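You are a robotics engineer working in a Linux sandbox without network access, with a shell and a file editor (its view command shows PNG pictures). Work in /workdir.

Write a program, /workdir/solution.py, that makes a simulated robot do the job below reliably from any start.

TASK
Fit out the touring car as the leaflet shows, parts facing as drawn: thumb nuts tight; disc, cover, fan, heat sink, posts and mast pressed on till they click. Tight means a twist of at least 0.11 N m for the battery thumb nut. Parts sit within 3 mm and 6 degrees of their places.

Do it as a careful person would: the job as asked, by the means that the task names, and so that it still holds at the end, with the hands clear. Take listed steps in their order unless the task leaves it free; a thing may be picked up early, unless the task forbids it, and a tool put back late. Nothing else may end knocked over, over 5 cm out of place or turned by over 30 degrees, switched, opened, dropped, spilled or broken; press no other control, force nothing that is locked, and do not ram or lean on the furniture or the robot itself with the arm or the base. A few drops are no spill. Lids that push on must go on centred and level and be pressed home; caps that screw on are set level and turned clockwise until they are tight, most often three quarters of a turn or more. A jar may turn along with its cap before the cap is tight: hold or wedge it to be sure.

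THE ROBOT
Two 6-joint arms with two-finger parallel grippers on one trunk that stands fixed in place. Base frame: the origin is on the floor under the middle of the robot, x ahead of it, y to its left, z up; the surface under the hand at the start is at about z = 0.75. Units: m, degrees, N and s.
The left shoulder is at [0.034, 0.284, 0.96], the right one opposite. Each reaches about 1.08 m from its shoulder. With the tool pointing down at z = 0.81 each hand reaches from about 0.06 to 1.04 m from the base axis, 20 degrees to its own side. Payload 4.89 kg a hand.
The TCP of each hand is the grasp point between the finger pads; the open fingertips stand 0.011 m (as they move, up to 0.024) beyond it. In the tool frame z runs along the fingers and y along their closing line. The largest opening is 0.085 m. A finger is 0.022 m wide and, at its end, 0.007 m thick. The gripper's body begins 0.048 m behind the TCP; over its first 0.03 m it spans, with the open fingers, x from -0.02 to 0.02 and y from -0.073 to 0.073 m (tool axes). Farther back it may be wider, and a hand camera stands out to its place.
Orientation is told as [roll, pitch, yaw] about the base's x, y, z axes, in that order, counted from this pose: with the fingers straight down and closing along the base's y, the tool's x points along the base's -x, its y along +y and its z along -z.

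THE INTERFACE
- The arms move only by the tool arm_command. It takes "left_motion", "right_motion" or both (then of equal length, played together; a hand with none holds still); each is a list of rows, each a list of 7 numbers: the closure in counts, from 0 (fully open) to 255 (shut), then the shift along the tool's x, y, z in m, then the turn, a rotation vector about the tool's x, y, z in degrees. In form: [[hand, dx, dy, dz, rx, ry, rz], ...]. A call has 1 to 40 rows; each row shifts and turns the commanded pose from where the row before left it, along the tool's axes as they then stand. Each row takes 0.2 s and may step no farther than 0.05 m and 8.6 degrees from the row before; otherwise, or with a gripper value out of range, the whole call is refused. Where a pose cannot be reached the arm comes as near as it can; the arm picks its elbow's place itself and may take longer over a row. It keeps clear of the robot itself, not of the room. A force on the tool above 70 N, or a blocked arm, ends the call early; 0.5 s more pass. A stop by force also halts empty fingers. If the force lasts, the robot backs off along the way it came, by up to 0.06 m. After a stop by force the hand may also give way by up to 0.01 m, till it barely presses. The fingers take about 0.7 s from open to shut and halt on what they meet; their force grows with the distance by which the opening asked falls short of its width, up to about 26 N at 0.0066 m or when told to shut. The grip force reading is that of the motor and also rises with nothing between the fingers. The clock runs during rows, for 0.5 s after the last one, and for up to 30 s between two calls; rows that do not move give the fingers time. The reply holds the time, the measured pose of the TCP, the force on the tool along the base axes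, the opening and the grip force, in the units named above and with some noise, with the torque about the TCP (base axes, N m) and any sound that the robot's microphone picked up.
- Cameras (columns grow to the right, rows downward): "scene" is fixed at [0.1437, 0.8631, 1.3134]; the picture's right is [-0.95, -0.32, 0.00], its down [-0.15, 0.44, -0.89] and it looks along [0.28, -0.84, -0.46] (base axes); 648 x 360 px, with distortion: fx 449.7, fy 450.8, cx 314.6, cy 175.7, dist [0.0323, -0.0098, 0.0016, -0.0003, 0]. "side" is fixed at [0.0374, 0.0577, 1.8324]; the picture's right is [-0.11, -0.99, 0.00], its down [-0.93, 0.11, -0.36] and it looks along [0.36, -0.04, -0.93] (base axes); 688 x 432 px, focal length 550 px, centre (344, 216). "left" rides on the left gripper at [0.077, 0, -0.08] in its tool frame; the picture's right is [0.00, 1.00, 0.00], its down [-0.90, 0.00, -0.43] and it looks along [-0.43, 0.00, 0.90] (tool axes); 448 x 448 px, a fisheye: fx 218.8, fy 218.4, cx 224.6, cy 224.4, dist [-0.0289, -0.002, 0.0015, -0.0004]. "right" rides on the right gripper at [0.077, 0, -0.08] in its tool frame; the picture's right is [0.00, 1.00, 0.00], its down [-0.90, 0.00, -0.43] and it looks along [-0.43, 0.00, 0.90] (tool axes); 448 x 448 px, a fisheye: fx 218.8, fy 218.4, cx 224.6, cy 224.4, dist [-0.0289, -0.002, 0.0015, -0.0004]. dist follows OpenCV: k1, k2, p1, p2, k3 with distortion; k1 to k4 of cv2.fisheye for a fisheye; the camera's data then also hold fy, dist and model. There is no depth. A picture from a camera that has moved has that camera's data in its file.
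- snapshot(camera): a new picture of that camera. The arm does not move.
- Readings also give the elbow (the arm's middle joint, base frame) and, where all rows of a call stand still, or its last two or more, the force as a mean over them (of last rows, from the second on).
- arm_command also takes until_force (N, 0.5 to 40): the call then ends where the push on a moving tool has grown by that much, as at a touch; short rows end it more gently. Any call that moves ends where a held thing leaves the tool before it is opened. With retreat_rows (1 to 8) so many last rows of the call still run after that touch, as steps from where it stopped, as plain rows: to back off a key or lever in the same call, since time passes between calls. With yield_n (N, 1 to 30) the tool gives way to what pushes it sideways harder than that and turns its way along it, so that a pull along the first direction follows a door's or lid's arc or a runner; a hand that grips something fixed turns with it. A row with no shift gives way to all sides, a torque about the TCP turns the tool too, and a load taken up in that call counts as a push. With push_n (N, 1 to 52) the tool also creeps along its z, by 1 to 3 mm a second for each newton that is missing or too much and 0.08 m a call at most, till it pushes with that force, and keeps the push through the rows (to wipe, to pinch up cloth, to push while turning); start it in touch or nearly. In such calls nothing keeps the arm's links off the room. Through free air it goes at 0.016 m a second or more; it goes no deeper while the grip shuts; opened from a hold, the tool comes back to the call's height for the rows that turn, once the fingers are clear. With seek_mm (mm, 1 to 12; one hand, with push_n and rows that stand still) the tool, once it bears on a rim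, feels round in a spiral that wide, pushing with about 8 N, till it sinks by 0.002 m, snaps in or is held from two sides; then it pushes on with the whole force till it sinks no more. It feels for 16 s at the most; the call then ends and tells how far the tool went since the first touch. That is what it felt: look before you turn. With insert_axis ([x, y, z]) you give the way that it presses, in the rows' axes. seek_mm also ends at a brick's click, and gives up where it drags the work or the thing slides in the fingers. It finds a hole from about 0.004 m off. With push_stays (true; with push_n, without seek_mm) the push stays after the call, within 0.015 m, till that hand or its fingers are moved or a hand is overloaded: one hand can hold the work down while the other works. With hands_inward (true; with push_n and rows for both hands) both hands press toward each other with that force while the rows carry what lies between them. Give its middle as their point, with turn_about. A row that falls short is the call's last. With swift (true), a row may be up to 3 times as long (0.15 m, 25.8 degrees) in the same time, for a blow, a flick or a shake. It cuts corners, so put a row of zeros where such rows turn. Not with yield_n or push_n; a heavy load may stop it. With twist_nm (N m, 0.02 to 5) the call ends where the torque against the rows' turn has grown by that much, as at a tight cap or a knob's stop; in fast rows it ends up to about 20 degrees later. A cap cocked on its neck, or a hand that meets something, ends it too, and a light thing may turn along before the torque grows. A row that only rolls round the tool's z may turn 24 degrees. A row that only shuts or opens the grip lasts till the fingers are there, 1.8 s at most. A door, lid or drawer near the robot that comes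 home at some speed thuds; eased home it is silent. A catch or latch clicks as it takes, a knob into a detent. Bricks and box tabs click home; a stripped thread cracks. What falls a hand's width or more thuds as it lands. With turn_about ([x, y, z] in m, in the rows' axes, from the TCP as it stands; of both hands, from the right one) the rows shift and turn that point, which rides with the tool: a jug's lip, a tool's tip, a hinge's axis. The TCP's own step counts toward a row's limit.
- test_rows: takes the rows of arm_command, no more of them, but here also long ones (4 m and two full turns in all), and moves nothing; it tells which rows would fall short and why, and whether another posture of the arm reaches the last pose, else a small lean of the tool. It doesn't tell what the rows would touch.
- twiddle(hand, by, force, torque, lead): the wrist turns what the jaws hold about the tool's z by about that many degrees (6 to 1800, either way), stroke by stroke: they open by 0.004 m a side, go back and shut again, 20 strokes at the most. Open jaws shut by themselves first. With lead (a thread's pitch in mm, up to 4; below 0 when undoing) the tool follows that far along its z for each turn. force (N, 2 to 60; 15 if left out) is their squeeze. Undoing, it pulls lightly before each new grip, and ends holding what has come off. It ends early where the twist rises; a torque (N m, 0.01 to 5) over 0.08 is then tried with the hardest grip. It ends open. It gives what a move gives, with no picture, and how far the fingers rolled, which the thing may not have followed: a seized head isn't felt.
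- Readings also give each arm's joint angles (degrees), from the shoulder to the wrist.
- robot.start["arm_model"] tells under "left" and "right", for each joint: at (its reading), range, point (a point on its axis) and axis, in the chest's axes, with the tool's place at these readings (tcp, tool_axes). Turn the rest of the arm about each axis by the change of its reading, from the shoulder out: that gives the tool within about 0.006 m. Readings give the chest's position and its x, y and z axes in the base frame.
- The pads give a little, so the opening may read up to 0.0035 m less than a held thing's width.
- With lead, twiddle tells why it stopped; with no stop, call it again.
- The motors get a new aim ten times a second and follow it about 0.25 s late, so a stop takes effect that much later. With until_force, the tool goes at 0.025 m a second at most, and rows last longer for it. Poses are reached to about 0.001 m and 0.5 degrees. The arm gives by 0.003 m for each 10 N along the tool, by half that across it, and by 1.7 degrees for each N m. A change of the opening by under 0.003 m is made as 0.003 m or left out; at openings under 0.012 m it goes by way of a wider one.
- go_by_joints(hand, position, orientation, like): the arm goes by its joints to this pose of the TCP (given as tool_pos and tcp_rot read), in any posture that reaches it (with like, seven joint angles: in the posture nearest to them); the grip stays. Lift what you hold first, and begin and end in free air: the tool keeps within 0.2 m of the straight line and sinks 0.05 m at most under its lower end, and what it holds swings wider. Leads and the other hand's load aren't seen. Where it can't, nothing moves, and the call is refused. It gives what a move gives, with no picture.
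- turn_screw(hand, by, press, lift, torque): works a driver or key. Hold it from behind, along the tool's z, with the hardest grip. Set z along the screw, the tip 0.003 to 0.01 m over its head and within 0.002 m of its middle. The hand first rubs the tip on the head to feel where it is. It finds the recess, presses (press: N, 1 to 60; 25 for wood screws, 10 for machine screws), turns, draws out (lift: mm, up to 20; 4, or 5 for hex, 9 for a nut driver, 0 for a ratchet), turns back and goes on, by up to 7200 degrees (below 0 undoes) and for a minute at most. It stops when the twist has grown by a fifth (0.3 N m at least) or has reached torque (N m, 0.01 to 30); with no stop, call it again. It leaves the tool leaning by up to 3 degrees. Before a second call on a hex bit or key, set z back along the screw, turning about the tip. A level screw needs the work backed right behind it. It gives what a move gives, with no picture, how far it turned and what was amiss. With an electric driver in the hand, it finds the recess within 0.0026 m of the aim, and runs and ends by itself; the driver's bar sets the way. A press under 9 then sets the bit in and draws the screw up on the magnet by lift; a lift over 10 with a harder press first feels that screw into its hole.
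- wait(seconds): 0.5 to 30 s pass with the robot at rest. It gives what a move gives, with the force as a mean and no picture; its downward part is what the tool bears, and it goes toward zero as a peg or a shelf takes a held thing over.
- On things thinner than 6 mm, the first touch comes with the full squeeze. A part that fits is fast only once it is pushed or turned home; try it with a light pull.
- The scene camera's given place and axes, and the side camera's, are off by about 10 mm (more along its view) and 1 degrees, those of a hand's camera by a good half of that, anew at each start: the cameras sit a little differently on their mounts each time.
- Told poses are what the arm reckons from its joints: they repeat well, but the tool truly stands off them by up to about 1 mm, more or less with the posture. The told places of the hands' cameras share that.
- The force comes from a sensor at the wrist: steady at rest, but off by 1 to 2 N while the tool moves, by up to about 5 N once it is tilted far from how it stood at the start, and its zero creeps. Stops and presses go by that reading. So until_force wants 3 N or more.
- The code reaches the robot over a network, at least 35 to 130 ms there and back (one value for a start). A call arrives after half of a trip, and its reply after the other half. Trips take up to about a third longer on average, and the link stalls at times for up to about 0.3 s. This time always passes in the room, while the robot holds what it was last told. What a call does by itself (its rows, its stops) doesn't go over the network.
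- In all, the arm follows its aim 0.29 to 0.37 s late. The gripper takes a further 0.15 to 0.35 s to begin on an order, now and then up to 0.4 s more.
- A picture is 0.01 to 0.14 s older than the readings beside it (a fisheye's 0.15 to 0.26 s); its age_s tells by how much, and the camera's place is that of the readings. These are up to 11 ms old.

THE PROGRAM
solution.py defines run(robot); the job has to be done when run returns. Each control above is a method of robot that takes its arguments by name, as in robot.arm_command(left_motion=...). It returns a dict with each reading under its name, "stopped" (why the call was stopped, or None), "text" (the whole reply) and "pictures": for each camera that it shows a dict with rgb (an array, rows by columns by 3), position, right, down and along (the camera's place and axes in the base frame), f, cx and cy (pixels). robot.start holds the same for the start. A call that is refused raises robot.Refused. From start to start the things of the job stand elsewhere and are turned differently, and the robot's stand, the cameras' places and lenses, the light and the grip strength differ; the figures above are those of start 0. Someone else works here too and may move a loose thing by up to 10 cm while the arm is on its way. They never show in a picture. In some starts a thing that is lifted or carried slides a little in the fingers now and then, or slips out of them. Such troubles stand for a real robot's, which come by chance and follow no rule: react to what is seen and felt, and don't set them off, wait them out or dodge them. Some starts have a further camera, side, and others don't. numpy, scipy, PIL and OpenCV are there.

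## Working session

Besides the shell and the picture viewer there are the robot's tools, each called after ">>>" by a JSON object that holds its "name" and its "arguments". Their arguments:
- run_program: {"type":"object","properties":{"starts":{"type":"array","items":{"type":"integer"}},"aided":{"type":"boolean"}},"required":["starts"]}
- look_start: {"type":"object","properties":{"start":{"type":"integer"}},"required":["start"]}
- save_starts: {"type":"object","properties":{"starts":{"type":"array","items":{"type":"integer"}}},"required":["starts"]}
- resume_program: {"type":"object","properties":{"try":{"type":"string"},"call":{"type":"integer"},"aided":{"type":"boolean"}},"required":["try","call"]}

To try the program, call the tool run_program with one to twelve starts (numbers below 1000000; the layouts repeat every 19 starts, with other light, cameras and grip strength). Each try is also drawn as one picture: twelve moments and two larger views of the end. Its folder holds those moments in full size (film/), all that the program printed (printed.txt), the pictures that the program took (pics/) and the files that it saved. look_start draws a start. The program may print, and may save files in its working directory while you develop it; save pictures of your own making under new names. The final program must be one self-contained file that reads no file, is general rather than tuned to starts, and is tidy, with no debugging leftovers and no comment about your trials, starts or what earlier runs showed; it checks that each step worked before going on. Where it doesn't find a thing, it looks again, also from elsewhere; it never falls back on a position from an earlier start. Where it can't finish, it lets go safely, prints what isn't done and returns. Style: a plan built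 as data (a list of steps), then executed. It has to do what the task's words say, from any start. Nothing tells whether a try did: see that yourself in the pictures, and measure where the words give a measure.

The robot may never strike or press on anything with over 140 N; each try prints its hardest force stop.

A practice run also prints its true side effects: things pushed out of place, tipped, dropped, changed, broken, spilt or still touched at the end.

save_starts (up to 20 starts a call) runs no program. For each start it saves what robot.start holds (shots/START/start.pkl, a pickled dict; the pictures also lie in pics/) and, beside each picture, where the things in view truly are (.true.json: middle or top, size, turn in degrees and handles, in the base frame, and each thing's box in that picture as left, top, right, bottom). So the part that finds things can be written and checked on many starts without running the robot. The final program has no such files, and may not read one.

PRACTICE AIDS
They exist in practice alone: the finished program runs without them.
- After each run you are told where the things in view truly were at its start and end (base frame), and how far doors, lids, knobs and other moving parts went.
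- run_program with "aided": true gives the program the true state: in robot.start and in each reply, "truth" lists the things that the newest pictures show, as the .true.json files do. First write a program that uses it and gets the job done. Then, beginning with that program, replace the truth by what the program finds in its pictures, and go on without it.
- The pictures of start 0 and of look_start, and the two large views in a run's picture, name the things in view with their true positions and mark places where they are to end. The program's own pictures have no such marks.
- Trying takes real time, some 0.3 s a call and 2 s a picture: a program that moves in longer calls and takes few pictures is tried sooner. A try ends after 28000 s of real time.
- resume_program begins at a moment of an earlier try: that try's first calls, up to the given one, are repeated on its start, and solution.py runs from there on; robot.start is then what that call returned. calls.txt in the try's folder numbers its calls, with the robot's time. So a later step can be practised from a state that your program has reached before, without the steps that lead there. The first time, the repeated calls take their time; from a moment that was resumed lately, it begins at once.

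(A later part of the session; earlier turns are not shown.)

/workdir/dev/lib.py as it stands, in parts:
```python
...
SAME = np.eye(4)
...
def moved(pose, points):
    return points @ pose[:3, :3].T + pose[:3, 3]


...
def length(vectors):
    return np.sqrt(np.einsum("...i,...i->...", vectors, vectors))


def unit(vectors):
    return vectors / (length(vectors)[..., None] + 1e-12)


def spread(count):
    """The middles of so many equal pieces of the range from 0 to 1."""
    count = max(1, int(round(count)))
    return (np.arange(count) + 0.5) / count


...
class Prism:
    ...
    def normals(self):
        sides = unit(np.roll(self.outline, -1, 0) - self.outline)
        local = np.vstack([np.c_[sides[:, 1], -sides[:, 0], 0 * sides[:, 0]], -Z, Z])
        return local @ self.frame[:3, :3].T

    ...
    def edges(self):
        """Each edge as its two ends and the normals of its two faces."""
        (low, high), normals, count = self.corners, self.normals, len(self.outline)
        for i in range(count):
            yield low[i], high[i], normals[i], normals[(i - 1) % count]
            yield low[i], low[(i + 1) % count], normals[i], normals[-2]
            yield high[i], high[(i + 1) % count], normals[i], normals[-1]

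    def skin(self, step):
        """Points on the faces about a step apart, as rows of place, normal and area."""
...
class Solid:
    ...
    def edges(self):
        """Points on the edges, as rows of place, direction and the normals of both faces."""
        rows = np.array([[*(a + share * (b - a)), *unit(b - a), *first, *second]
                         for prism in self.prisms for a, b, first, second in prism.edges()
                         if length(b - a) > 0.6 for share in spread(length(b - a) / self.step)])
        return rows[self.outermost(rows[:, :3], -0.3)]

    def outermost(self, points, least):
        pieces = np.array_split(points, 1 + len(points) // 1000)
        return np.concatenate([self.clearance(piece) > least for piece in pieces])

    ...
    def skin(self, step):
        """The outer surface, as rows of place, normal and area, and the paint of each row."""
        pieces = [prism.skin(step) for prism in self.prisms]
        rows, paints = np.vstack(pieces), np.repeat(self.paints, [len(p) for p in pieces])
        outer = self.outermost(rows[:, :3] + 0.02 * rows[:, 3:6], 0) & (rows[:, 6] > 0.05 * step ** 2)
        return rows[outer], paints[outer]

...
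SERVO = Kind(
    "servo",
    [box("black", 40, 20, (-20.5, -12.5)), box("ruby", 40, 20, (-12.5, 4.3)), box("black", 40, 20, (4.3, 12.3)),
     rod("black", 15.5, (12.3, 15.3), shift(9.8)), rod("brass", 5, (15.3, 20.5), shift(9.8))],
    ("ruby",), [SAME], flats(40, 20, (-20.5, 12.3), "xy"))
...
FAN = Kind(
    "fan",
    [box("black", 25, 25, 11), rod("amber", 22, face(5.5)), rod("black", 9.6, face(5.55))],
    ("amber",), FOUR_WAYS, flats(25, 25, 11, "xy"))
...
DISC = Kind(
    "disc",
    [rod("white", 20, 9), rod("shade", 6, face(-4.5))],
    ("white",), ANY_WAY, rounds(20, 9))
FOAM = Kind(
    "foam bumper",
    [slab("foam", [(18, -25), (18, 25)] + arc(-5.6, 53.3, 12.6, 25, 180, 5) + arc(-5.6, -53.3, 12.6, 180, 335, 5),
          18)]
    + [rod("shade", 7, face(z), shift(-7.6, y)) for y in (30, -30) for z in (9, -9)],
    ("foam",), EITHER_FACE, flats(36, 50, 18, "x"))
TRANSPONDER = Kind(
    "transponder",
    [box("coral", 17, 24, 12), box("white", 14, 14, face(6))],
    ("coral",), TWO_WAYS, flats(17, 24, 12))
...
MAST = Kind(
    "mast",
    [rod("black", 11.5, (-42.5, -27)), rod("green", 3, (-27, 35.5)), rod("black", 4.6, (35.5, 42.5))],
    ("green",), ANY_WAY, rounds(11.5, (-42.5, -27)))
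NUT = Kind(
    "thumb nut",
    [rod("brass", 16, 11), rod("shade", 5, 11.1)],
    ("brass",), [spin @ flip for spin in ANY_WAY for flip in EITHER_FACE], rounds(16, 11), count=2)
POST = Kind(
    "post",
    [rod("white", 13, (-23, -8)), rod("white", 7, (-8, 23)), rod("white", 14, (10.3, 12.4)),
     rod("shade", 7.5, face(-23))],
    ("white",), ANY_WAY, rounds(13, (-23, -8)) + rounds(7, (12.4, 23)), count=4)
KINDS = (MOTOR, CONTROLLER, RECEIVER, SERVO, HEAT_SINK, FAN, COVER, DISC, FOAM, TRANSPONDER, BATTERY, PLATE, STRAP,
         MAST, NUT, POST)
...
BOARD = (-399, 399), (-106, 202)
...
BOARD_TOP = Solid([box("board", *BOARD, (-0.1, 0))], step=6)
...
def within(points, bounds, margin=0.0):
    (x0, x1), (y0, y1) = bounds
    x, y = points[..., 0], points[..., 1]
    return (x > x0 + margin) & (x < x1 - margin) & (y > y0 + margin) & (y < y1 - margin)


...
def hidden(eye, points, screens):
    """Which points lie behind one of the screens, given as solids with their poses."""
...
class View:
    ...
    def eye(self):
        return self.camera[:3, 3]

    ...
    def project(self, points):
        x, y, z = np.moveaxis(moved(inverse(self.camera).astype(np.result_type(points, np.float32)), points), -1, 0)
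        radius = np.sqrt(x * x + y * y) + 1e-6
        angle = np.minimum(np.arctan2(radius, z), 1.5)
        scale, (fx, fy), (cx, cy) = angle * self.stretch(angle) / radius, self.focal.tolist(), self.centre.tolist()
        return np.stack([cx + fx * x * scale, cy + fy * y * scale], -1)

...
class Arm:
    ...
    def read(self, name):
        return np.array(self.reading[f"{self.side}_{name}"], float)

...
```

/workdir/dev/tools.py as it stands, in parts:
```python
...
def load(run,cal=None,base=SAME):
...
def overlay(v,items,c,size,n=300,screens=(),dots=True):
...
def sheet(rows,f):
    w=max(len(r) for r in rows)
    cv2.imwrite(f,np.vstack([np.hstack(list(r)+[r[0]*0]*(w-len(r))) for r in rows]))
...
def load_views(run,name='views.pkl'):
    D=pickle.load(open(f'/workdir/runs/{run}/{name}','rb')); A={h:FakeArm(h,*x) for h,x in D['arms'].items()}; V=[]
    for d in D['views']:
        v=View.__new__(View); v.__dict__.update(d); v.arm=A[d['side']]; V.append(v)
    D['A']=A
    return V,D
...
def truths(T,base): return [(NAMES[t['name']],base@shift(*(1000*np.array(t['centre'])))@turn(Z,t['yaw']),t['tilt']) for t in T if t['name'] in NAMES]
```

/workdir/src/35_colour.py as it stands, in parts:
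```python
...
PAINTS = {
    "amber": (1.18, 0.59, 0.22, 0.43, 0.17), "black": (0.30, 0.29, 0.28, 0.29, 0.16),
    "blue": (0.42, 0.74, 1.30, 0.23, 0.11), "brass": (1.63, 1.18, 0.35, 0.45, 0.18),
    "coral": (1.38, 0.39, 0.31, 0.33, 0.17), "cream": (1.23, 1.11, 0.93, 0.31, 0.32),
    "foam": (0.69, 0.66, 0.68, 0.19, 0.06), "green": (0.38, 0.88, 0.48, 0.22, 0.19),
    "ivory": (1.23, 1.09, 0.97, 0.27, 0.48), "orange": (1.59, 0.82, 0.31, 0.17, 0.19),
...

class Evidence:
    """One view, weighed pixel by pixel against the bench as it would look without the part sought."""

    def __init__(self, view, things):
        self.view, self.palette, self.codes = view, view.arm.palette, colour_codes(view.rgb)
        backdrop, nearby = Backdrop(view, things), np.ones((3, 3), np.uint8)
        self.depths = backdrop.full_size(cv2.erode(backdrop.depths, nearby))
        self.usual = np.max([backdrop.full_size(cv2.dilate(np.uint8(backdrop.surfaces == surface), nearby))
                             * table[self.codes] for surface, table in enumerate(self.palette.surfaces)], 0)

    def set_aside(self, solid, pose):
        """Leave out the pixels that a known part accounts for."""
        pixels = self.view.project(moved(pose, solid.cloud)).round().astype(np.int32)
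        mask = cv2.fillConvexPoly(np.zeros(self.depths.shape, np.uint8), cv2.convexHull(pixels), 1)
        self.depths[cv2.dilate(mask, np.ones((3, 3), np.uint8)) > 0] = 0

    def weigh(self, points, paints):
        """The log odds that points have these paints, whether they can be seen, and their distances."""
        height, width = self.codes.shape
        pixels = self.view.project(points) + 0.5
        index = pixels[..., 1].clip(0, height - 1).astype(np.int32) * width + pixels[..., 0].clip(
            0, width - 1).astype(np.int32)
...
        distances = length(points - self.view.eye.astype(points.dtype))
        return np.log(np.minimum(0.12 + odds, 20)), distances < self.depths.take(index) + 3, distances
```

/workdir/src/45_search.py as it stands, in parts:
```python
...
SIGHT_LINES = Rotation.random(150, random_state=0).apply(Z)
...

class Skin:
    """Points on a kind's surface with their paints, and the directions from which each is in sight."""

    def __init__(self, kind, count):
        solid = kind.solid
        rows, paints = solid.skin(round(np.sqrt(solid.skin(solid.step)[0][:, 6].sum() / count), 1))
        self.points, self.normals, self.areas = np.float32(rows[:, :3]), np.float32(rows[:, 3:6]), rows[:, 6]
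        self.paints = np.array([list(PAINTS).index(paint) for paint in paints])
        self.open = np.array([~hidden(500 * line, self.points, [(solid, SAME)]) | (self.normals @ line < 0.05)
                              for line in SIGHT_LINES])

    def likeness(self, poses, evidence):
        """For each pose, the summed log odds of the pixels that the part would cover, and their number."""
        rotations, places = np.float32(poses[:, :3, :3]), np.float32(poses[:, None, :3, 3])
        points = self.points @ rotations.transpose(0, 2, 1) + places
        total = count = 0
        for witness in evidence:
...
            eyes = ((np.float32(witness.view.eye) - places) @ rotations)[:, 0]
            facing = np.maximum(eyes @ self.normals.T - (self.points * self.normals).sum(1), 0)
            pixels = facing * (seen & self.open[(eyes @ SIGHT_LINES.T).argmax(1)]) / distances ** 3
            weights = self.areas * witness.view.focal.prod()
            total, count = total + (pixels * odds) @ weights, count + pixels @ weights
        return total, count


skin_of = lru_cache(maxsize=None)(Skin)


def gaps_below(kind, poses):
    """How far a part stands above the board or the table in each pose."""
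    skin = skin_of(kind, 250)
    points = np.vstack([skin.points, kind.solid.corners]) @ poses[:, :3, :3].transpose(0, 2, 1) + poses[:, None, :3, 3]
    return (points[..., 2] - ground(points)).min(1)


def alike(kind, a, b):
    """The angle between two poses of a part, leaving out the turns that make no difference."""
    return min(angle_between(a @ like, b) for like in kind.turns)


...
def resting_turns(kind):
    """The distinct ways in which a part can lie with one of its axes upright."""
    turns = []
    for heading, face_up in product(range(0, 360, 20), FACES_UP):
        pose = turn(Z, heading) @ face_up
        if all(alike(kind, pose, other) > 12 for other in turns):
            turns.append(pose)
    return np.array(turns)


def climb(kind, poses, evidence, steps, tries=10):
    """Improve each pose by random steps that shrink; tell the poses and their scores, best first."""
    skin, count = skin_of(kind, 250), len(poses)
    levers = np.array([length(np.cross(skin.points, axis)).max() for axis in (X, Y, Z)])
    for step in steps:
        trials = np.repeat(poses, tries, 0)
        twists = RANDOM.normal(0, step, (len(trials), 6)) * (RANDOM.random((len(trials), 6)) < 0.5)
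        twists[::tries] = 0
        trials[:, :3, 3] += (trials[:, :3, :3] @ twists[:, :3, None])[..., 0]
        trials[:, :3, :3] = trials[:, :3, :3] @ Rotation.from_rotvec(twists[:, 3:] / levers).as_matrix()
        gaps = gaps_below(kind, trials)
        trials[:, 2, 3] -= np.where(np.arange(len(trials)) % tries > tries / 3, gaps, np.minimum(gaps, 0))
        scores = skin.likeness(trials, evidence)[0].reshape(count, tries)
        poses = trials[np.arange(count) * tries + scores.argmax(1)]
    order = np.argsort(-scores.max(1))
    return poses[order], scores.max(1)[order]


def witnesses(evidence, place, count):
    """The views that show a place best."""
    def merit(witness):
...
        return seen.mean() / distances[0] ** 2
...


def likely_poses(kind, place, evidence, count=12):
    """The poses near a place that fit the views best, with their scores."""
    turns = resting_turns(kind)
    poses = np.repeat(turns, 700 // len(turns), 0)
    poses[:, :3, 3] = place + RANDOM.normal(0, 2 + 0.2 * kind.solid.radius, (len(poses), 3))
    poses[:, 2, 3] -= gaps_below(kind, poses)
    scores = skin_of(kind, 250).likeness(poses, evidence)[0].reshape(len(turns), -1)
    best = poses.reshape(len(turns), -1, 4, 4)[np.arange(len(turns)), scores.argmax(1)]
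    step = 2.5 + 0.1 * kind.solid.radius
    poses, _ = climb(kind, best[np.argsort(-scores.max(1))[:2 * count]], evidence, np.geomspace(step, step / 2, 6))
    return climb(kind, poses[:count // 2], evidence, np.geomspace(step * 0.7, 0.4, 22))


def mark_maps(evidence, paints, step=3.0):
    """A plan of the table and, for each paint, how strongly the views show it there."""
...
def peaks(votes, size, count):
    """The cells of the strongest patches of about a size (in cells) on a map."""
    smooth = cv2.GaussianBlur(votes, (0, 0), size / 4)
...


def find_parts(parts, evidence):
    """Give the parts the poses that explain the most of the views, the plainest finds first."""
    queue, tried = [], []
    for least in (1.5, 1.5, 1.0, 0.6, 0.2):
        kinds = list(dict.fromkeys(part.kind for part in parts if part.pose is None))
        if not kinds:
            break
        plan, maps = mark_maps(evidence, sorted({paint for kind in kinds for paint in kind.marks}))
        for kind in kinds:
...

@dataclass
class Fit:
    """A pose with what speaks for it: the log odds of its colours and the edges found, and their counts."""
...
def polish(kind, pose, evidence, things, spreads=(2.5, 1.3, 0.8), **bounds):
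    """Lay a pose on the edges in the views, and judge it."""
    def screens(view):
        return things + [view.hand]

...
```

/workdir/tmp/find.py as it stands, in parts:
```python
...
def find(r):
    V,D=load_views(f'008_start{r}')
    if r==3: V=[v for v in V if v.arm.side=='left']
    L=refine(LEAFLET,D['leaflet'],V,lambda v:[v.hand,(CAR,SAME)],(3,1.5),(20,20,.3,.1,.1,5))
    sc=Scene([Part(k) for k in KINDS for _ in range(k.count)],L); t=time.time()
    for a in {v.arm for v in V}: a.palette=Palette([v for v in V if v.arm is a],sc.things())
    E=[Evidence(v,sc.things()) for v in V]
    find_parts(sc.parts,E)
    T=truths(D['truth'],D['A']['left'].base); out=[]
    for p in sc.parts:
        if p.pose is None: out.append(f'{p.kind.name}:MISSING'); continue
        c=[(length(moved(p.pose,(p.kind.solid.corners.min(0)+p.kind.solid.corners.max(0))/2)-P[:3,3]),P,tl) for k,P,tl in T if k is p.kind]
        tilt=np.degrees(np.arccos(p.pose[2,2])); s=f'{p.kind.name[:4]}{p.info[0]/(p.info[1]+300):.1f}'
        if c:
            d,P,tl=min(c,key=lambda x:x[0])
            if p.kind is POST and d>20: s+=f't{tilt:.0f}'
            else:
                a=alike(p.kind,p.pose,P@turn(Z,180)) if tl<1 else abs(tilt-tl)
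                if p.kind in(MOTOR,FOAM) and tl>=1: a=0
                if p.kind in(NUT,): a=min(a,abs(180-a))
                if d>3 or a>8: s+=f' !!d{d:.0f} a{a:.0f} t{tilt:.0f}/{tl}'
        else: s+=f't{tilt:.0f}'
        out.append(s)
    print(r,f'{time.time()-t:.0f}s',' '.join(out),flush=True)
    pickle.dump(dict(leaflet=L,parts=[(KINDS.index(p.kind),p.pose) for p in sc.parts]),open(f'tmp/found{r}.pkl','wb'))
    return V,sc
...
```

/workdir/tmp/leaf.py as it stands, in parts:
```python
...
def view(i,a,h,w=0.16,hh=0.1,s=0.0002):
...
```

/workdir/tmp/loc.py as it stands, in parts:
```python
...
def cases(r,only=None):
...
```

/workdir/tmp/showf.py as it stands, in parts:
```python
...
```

View /workdir/tmp/o.png

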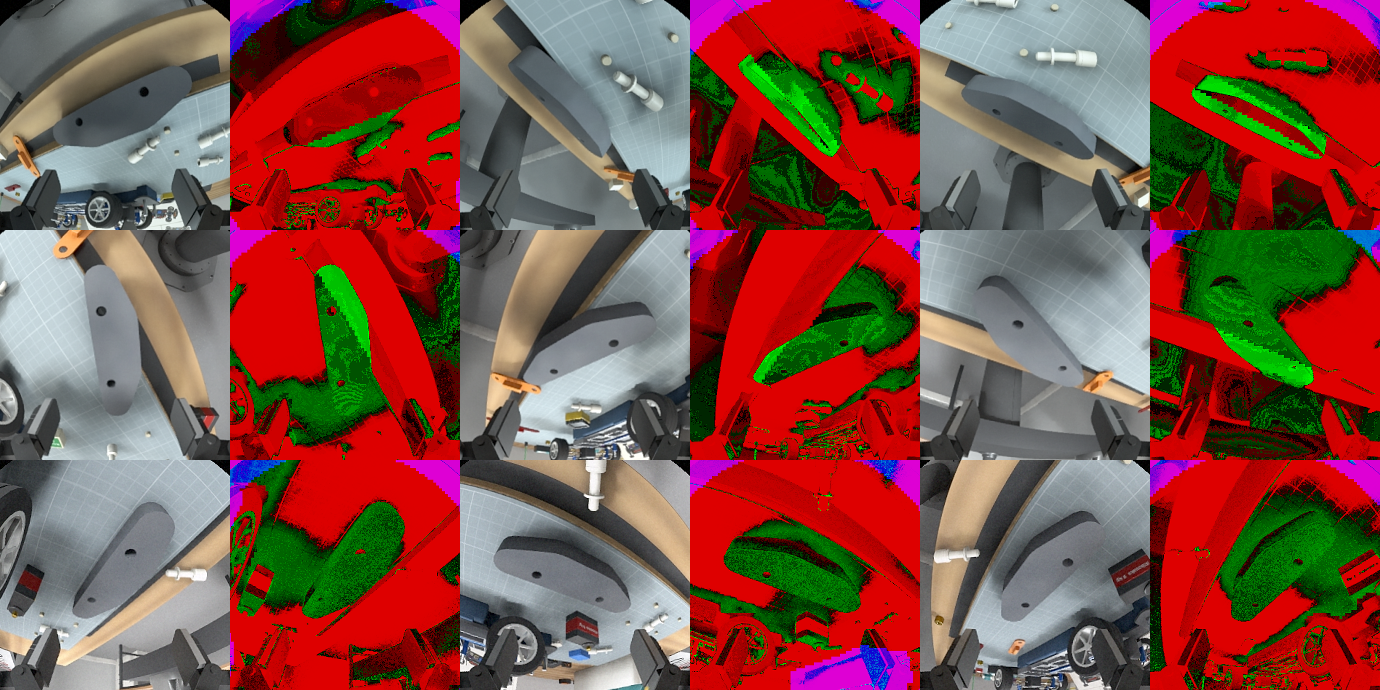

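```bash
cd /workdir && python3 - <<'E'
p='/workdir/src/35_colour.py'; s=open(p).read()
s=s.replace('"foam": (0.69, 0.66, 0.68, 0.19, 0.06)','"foam": (0.70, 0.67, 0.69, 0.27, 0.06)')
s=s.replace('''                             * table[self.codes] for surface, table in enumerate(self.palette.surfaces)], 0)
''','''                             * table[self.codes] for surface, table in enumerate(self.palette.surfaces)], 0)
        self.ridges = ridge_maps(view.rgb)
''')
s=s.replace('''class Evidence:''','''def ridge_maps(rgb, count=8):
    """For edges that run in each of some directions, how near each pixel is to one: from 0 to 255."""
    image = cv2.GaussianBlur(rgb.astype(np.float32), (0, 0), 0.9)
    across, down = cv2.Sobel(image, -1, 1, 0, ksize=1), cv2.Sobel(image, -1, 0, 1, ksize=1)
    xx, xy, yy = (cv2.transform(a * b, np.ones((1, 3))) for a, b in ((across, across), (across, down), (down, down)))
    contrast = np.sqrt(xx + yy)
    sharp = np.maximum(contrast - 0.7 * cv2.blur(contrast, (7, 7)), 0) / (3 + 0.03 * image.mean(2))
    strength, heading = sharp ** 2 / (1 + sharp ** 2), np.arctan2(2 * xy, xx - yy) / 2
    maps = [strength * np.square(np.square(np.square(np.sin(heading - angle)))) for angle in
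            np.float32(np.arange(count) * np.pi / count)]
    return np.uint8([np.minimum(cv2.GaussianBlur(m, (0, 0), 1.2) * 380, 255) for m in maps])


class Evidence:''')
i=s.index("    def weigh(")
s=s[:i]+'''    def lookup(self, points):
        """The points' pixels and their indices, whether the points can be seen, and their distances."""
        (height, width), pixels = self.codes.shape, self.view.project(points) + 0.5
        index = np.int32(pixels[..., 1].clip(0, height - 1)) * width + np.int32(pixels[..., 0].clip(0, width - 1))
        distances = length(points - self.view.eye.astype(points.dtype))
        return pixels, index, distances < self.depths.take(index) + 3, distances

    def weigh(self, points, paints):
        """The log odds that points have these paints, whether they can be seen, and their distances."""
        _, index, seen, distances = self.lookup(points)
        odds = self.palette.paints[paints, self.codes.take(index)] / self.usual.take(index)
        return np.log(np.minimum(0.12 + odds, 20)), seen, distances

    def trace(self, points, runs):
        """How well short runs of edge show in the view, and their lengths there."""
        pixels, index, seen, _ = self.lookup(points)
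        runs = self.view.project(points + runs) + 0.5 - pixels
        count = len(self.ridges)
        headings = np.int32(np.arctan2(runs[:, 1], runs[:, 0]) * (count / np.pi) + count + 0.5) % count
        return self.ridges.take(headings * self.codes.size + index) / 255, length(runs) * seen
'''
open(p,'w').write(s)
p='/workdir/src/45_search.py'; s=open(p).read()
i=s.index("class Skin"); j=s.index("skin_of =")
s=s[:i]+'''class Skin:
    """Points on a kind's faces and edges, and the directions from which each is in sight."""

    def __init__(self, kind, count):
        solid = kind.solid
        self.step = step = round(np.sqrt(solid.skin(solid.step)[0][:, 6].sum() / count), 1)
        rows, paints = solid.skin(step)
        self.points, self.normals, self.areas = np.float32(rows[:, :3]), np.float32(rows[:, 3:6]), rows[:, 6]
        self.paints = np.array([list(PAINTS).index(paint) for paint in paints])
        self.open = self.in_sight(solid, self.points) | (SIGHT_LINES @ self.normals.T < 0.05)

        rows = np.float32([[*(a + share * (b - a)), *((b - a) / len(shares)), *first, *second]
                           for prism in solid.prisms for a, b, first, second in prism.edges() if length(b - a) > 0.6
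                           for shares in [spread(length(b - a) / (1.3 * step))] for share in shares])
        rows = rows[solid.outermost(rows[:, :3], -0.3)]
        self.rims, self.runs, self.faces = rows[:, :3], rows[:, 3:6], (rows[:, 6:9], rows[:, 9:])
        self.sharp = (self.faces[0] * self.faces[1]).sum(1) < 0.8
        self.rims_open = self.in_sight(solid, self.rims + 0.7 * unit(sum(self.faces)))

    @staticmethod
    def in_sight(solid, points):
        return np.array([~hidden(500 * line, points, [(solid, SAME)]) for line in SIGHT_LINES])

    def likeness(self, poses, evidence):
        """For each pose, the summed log odds of the pixels that the part would cover, and their number."""
        rotations, places = np.float32(poses[:, :3, :3]), np.float32(poses[:, None, :3, 3])
        points = self.points @ rotations.transpose(0, 2, 1) + places
        total = count = 0
        for witness in evidence:
            odds, seen, distances = witness.weigh(points, self.paints)
            eyes = ((np.float32(witness.view.eye) - places) @ rotations)[:, 0]
            facing = np.maximum(eyes @ self.normals.T - (self.points * self.normals).sum(1), 0)
            pixels = facing * (seen & self.open[(eyes @ SIGHT_LINES.T).argmax(1)]) / distances ** 3
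            weights = self.areas * witness.view.focal.prod()
            total, count = total + (pixels * odds) @ weights, count + pixels @ weights
        return total, count

    def score(self, poses, evidence):
        """How well each pose agrees with the colours and the edges in the views."""
        rotations, places = np.float32(poses[:, :3, :3]), np.float32(poses[:, None, :3, 3])
        points, runs = (rows @ rotations.transpose(0, 2, 1) for rows in (self.rims, self.runs))
        points += places
        total = self.likeness(poses, evidence)[0] / 25
        for witness in evidence:
            eyes = ((np.float32(witness.view.eye) - places) @ rotations)[:, 0]
            first, second = (eyes @ normals.T > (self.rims * normals).sum(1) for normals in self.faces)
            drawn = ((first != second) | (self.sharp & first)) & self.rims_open[(eyes @ SIGHT_LINES.T).argmax(1)]
            shown, lengths = witness.trace(points[drawn], runs[drawn])
            total += np.bincount(np.nonzero(drawn)[0], (3 * shown - 1) * lengths / 3, len(poses))
        return total


'''+s[j:]
s=s.replace("scores = skin.likeness(trials, evidence)[0].reshape","scores = skin.score(trials, evidence).reshape").replace("skin_of(kind, 250).likeness(poses, evidence)[0].reshape","skin_of(kind, 250).score(poses, evidence).reshape")
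s=s.replace("_, seen, distances = witness.weigh(place + 12 * np.array([0 * X, X, -X, Y, -Y]), 0)","*_, seen, distances = witness.lookup(place + 12 * np.array([0 * X, X, -X, Y, -Y]))")
open(p,'w').write(s)
E
cat > tmp/t.py <<'E'
from loc import *
rows=[]
for r,k in ((3,FOAM),(5,NUT),(1,FAN)):
  for i,k,W,T,things in list(cases(r,[k]))[-1:]:
    row=[]
    for v in W:
        t=time.time(); m=ridge_maps(v.rgb).max(0); print(time.time()-t)
        row.append(overlay(v,[],v.tag[1],3*k.solid.radius+20,230))
        rgb=v.rgb; v.rgb=np.dstack([m]*3); row.append(overlay(v,[],v.tag[1],3*k.solid.radius+20,230)); v.rgb=rgb
    rows.append(row)
sheet(rows,'tmp/o.png')
E
./py tmp/t.py | tail -1; ./all2 tmp/loc.py "1 3 5 7 9" "12 14 16 17 18" | sed 's/, /\n/g' | grep -E '!!| m[0-9]|s post|/0\.[0-3]' | tr '\n' ';'
```

```text
0.012032032012939453
1 19s post 0.2/0.25;mast 1.8/0.59 !!d2.0 a3;3 9s post 2.3/0.69;foam 1.5/0.12 !!d67.5 a47;serv 0.8/0.48 !!d2.1 a0;5 14s post 1.9/0.60;fan 2.1/0.68 !!d1.9 a1;serv 0.5/0.49 !!d1.8 a0;disc 2.1/0.79 !!d1.8 a2;12 19s post 2.3/0.69;tran 2.6/0.61 !!d0.6 a4;foam -0.8/0.13 !!d65.4 a51;bump 2.3/0.74 m14;17 14s post 2.6/0.66;post 0.6/0.31 m9;tran 2.4/0.61 !!d0.5 a4;18 14s post 2.5/0.70;disc 1.7/0.70 m10;serv 1.2/0.45 !!d1.8 a6;
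```

View /workdir/tmp/o.png

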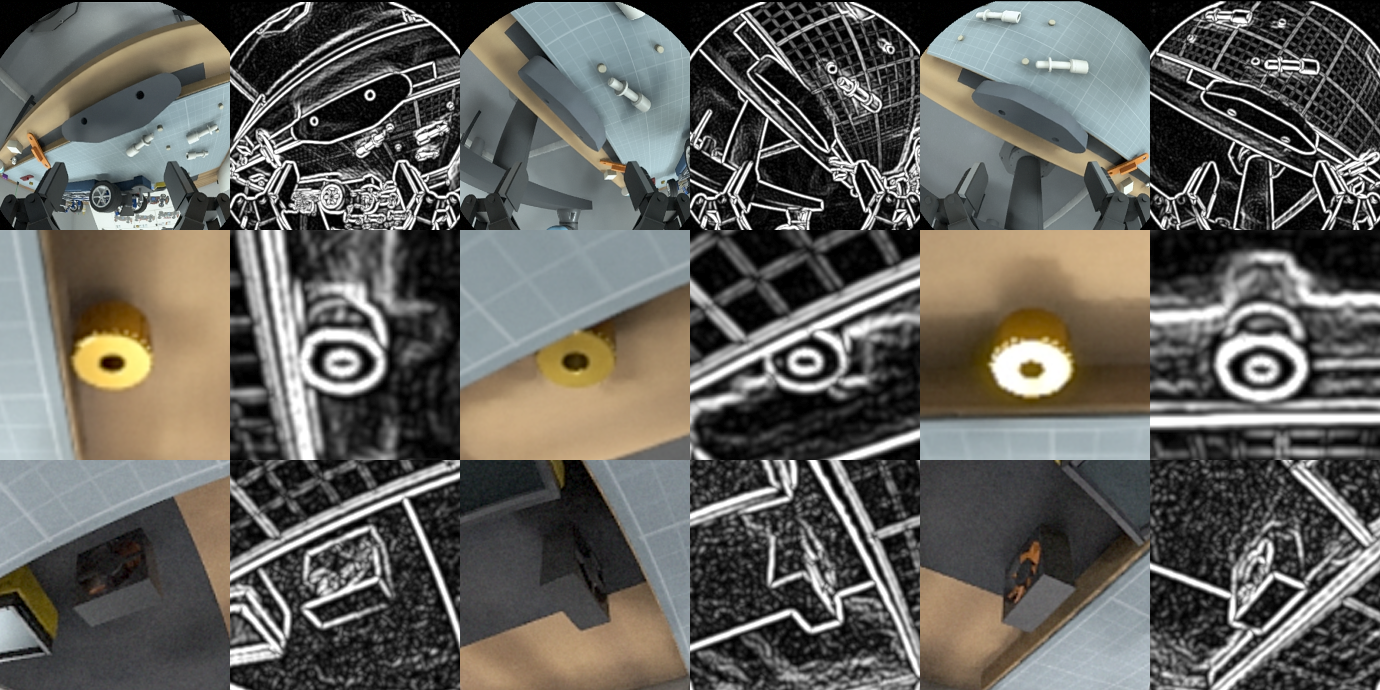

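```bash
cd /workdir && python3 - <<'E'
p='/workdir/src/35_colour.py'; s=open(p).read()
s=s.replace('''        distances = length(points - self.view.eye.astype(points.dtype))
        return pixels, index, distances < self.depths.take(index) + 3, distances
''','''        eye = self.view.eye.astype(points.dtype)
        rays = points - eye
        distances, low = length(rays), points[..., 2] < -1
        seen = distances < self.depths.take(index) + 3
        seen[low] &= ~within(eye - rays[low] * (eye[2] / rays[low][:, 2:]), BOARD)
        return pixels, index, seen, distances
''')
open(p,'w').write(s)
p='/workdir/src/45_search.py'; s=open(p).read()
s=s.replace("(3 * shown - 1) * lengths / 3","(shown - 0.15) * lengths")
s=s.replace("return things + [view.hand]","return things + [view.hand, (BOARD_TOP, SAME)]")
s=s.replace('''        if all(alike(kind, pose, other) > 12 for other in turns):
            turns.append(pose)
''','''        steady = kind is MAST or np.ptp(moved(pose, kind.solid.corners)[:, 2]) < 62
        if steady and all(alike(kind, pose, other) > 12 for other in turns):
            turns.append(pose)
''')
i=s.index("def find_parts"); j=s.index("@dataclass\nclass Fit")
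s=s[:i]+s[j:]+'''

def find_parts(parts, evidence, things):
    """Give the parts the poses that explain the most of the views, the plainest finds first."""
    queue, tried = [], []

    def consider(kind, place):
        near = witnesses(evidence, place, 5)
        if near:
            pose = likely_poses(kind, place, near)[0][0]
            queue.append((polish(kind, pose, near, things, (1.5, 0.8)), kind, near))

    for least in (0.42, 0.42, 0.35, 0.28):
        kinds = list(dict.fromkeys(part.kind for part in parts if part.pose is None))
        if not kinds:
            break
        plan, maps = mark_maps(evidence, sorted({paint for kind in kinds for paint in kind.marks}))
        for kind in kinds:
            for paint in kind.marks:
                places = [plan[cell] for cell in peaks(maps[paint], kind.solid.radius / 3, 12)]
                places = [place for place in places if all(k is not kind or length(place - p) > 10 for k, p in tried)]
                for place in places[:kind.count + 1]:
                    tried.append((kind, place))
                    consider(kind, place)
        doubtful = []
        while queue:
            entry = fit, kind, near = queue.pop(int(np.argmax([entry[0].score for entry in queue])))
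            part = next((part for part in parts if part.kind is kind and part.pose is None), None)
            left = skin_of(kind, 1200).likeness(fit.pose[None], near)[1][0] / (fit.pixels + 1)
            if part is None or left < 0.4 or fit.odds < 0:
                continue
            if left < 0.85:
                consider(kind, fit.pose[:3, 3])
            elif fit.found < least * (fit.edges + 10):
                doubtful.append(entry)
            else:
                part.pose = fit.pose
                part.info = fit
                for witness in evidence:
                    witness.set_aside(kind.solid, fit.pose)
        queue += doubtful
'''
open(p,'w').write(s)
p='/workdir/tmp/find.py'; s=open(p).read()
s=s.replace("find_parts(sc.parts,E)","find_parts(sc.parts,E,sc.things())").replace("{p.info[0]/(p.info[1]+300):.1f}","{p.info.odds/p.info.pixels:.1f}/{p.info.found/(p.info.edges+10):.2f}")
open(p,'w').write(s)
E
./all2 tmp/loc.py "1 3 5 7 9" "12 14 16 17 18" | sed 's/, /\n/g' | grep -E '!!| m[0-9]|s post|/0\.[0-3]' | tr '\n' ';';  ./all2 tmp/find.py "0 12 1 2 7" "5 9 14 16 17 18"
```

```text
1 21s post 0.3/0.24;3 9s post 2.3/0.67;serv 0.8/0.48 !!d1.8 a1;5 15s post 1.9/0.61;stra 2.4/0.65 !!d6.3 a1;fan 2.1/0.68 !!d1.9 a1;serv 0.5/0.49 !!d1.8 a0;12 21s post 2.3/0.68;tran 2.6/0.61 !!d0.6 a4;17 15s post 2.6/0.66;post 0.8/0.28;tran 2.4/0.61 !!d0.5 a4;18 16s post 2.5/0.69;serv 1.2/0.45 !!d2.1 a8;0 33s moto2.3/0.69 spee2.1/0.52 !!d0 a90 t3/0 rece2.4/0.74 serv0.6/0.46 heat1.8/0.61 !!d1 a179 t179/0 fan1.7/0.66 cove2.0/0.73 disc2.3/0.70 foam0.8/0.79 tran2.2/0.71 batt2.3/0.71 bump2.5/0.76 stra2.4/0.83 mast1.7/0.75t0 thum2.1/0.78 thum1.9/0.76 post2.4/0.66 post2.3/0.64t89 post2.4/0.65t88 post2.2/0.60t90
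12 34s moto2.1/0.74 spee1.3/0.65 rece2.3/0.77 serv0.6/0.63 heat1.1/0.59 !!d2 a179 t179/0 fan:MISSING cove1.5/0.76 disc2.3/0.73 foam0.7/0.81 tran1.7/0.51 !!d482 a121 t100/0 batt2.5/0.63 bump2.4/0.76 stra2.3/0.79 mast1.9/0.77t0 thum2.3/0.74 thum2.0/0.60 post2.4/0.70t89 post2.4/0.65 post2.3/0.62t89 post2.3/0.63t90
1 31s moto2.3/0.74 spee0.8/0.72 rece2.5/0.81 serv2.1/0.68 heat2.7/0.64 fan0.1/0.36 !!d732 a16 t74/90 cove2.6/0.77 disc1.6/0.36 !!d142 a82 t82/0 foam0.7/0.77 tran2.3/0.73 batt1.5/0.67 bump2.3/0.80 stra2.2/0.81 mast2.0/0.76t0 thum1.6/0.79 thum1.8/0.76 post2.5/0.76t91 post2.5/0.69t90 post2.6/0.77t88 post2.0/0.50t73
2 32s moto2.4/0.65 spee0.5/0.70 rece2.2/0.75 serv1.5/0.67 heat1.2/0.54 !!d1 a179 t179/0 fan2.2/0.75 cove2.3/0.79 disc2.5/0.70 foam0.9/0.80 tran2.1/0.64 batt1.9/0.60 bump2.3/0.70 stra2.2/0.79 mast1.6/0.68t0 thum2.0/0.70 thum1.0/0.73 post2.4/0.71t90 post2.4/0.80t88 post2.7/0.70t58 post2.5/0.71
7 32s moto1.6/0.68 spee1.4/0.54 rece2.2/0.65 serv0.6/0.45 heat2.3/0.62 !!d2 a178 t178/0 fan1.9/0.72 cove1.8/0.63 !!d1 a127 t154/27 disc2.2/0.69 foam1.1/0.73 tran2.3/0.57 batt2.2/0.64 bump1.8/0.77 stra2.0/0.77 mast1.4/0.75t0 thum1.5/0.77 thum1.9/0.72 post2.3/0.68t89 post2.1/0.71t89 post2.0/0.58 post1.6/0.57t87
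5 37s moto2.5/0.72 spee1.1/0.58 rece2.6/0.81 serv1.4/0.64 heat1.0/0.58 !!d1 a178 t178/0 fan1.9/0.73 cove2.7/0.76 disc2.4/0.75 foam0.9/0.75 tran2.5/0.72 batt2.2/0.60 bump2.6/0.69 stra2.2/0.78 mast1.8/0.76t0 thum2.0/0.76 thum2.3/0.69 post2.7/0.79t90 post2.4/0.76t90 post1.5/0.70 post1.6/0.66t0
9 32s moto1.7/0.69 spee1.5/0.72 rece2.3/0.81 serv0.5/0.51 heat1.8/0.59 !!d3 a177 t177/0 fan2.4/0.71 cove2.8/0.75 disc2.6/0.72 foam1.6/0.71 tran2.3/0.69 batt2.2/0.64 bump2.5/0.79 stra2.5/0.85 mast1.8/0.78t0 thum2.2/0.70 thum2.3/0.70 post2.6/0.70t89 post2.5/0.75t58 post2.5/0.69t86 post1.6/0.62
14 31s moto2.2/0.69 spee1.5/0.64 rece2.2/0.82 serv1.8/0.66 heat2.1/0.53 !!d2 a177 t176/0 fan1.0/0.67 cove2.2/0.76 disc2.3/0.78 foam0.7/0.73 tran2.0/0.61 batt2.2/0.65 bump2.2/0.71 stra2.5/0.74 mast1.5/0.74t0 thum2.3/0.73 thum1.8/0.69 post2.4/0.74t89 post2.4/0.70t89 post2.5/0.69t88 post1.5/0.67
16 32s moto2.0/0.67 spee0.9/0.69 rece2.1/0.75 serv1.1/0.63 heat2.2/0.50 !!d1 a176 t176/0 fan1.7/0.73 cove2.1/0.64 !!d1 a179 t179/0 disc2.4/0.79 foam1.0/0.79 tran2.0/0.63 batt2.4/0.57 bump2.3/0.72 stra2.4/0.81 mast1.6/0.72t0 thum2.2/0.69 thum1.9/0.63 post2.4/0.75t90 post1.8/0.75 post2.1/0.72t90 post2.2/0.66t88
17 32s moto2.1/0.75 spee1.8/0.70 rece2.1/0.74 serv1.5/0.60 heat2.1/0.62 !!d1 a176 t176/0 fan1.5/0.66 cove2.8/0.63 !!d1 a179 t179/0 disc2.7/0.75 foam0.6/0.73 tran2.2/0.68 batt2.2/0.61 bump2.4/0.76 stra2.3/0.85 mast2.0/0.77t0 thum2.0/0.77 thum2.3/0.57 post2.6/0.76 post2.5/0.70t91 post2.4/0.71t90 post2.6/0.72t90
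18 31s moto1.8/0.68 spee1.8/0.67 rece2.6/0.75 serv0.6/0.58 heat1.4/0.62 !!d1 a179 t178/0 fan1.8/0.74 cove2.6/0.74 disc0.9/0.35 !!d247 a7 t92/85 foam1.2/0.77 tran2.3/0.67 batt1.9/0.65 bump2.4/0.70 stra2.5/0.79 mast1.8/0.74t0 thum1.8/0.77 thum1.9/0.68 post2.5/0.69t89 post2.5/0.72t59 post2.5/0.72t88 post0.6/0.44t74
```

```bash
cd /workdir && cat > tmp/t.py <<'E'
from tools import *
for r,ks in ((12,[TRANSPONDER,SERVO]),(1,[DISC,FAN,POST]),(18,[DISC,POST])):
    F=pickle.load(open(f'tmp/found{r}.pkl','rb')); V,D=load_views(f'008_start{r}')
    for k in ks: print(r,k.name,[p[:3,3] for i,p in F['parts'] if KINDS[i] is k],'true',[P[:3,3] for kk,P,_ in truths(D['truth'],D['A']['left'].base) if kk is k])
E
./py tmp/t.py; ./py tmp/showf.py 12:TRANSPONDER 12:TRANSPONDER! 1:DISC 1:DISC! 1:POST3 1:FAN! 18:DISC 18:DISC! 18:POST3 1:FAN
```

```text
12 transponder [array([294.17, 251.77,  -4.25])] true [array([-187.37,  248.06,  -10.39])]
12 servo [array([302.98, 252.37,  -6.3 ])] true [array([302.62, 252.3 ,  -6.13])]
1 disc [array([319.41, 102.47,  10.68])] true [array([209.36,  12.2 ,   4.93])]
1 fan [array([-407.42,   26.88,    7.12])] true [array([ 308.02, -128.05,   -2.95])]
1 post [array([-44.98, 191.78,   6.94]), array([298.43, 148.67,   7.86]), array([123.28, 236.62,  -8.17]), array([194.65,  15.42,  12.67])] true [array([333.59, 101.88,   8.11])]
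18 disc [array([262.89, 120.49,  20.49])] true [array([ 338.95, -112.72,   -5.81])]
18 post [array([357.44, 136.02,   7.15]), array([ 219.27, -113.47,    1.92]), array([344.65, 237.92,  -7.36]), array([ 352.12, -112.38,   -1.3 ])] true [array([265.27, 122.37,  23.28])]
```

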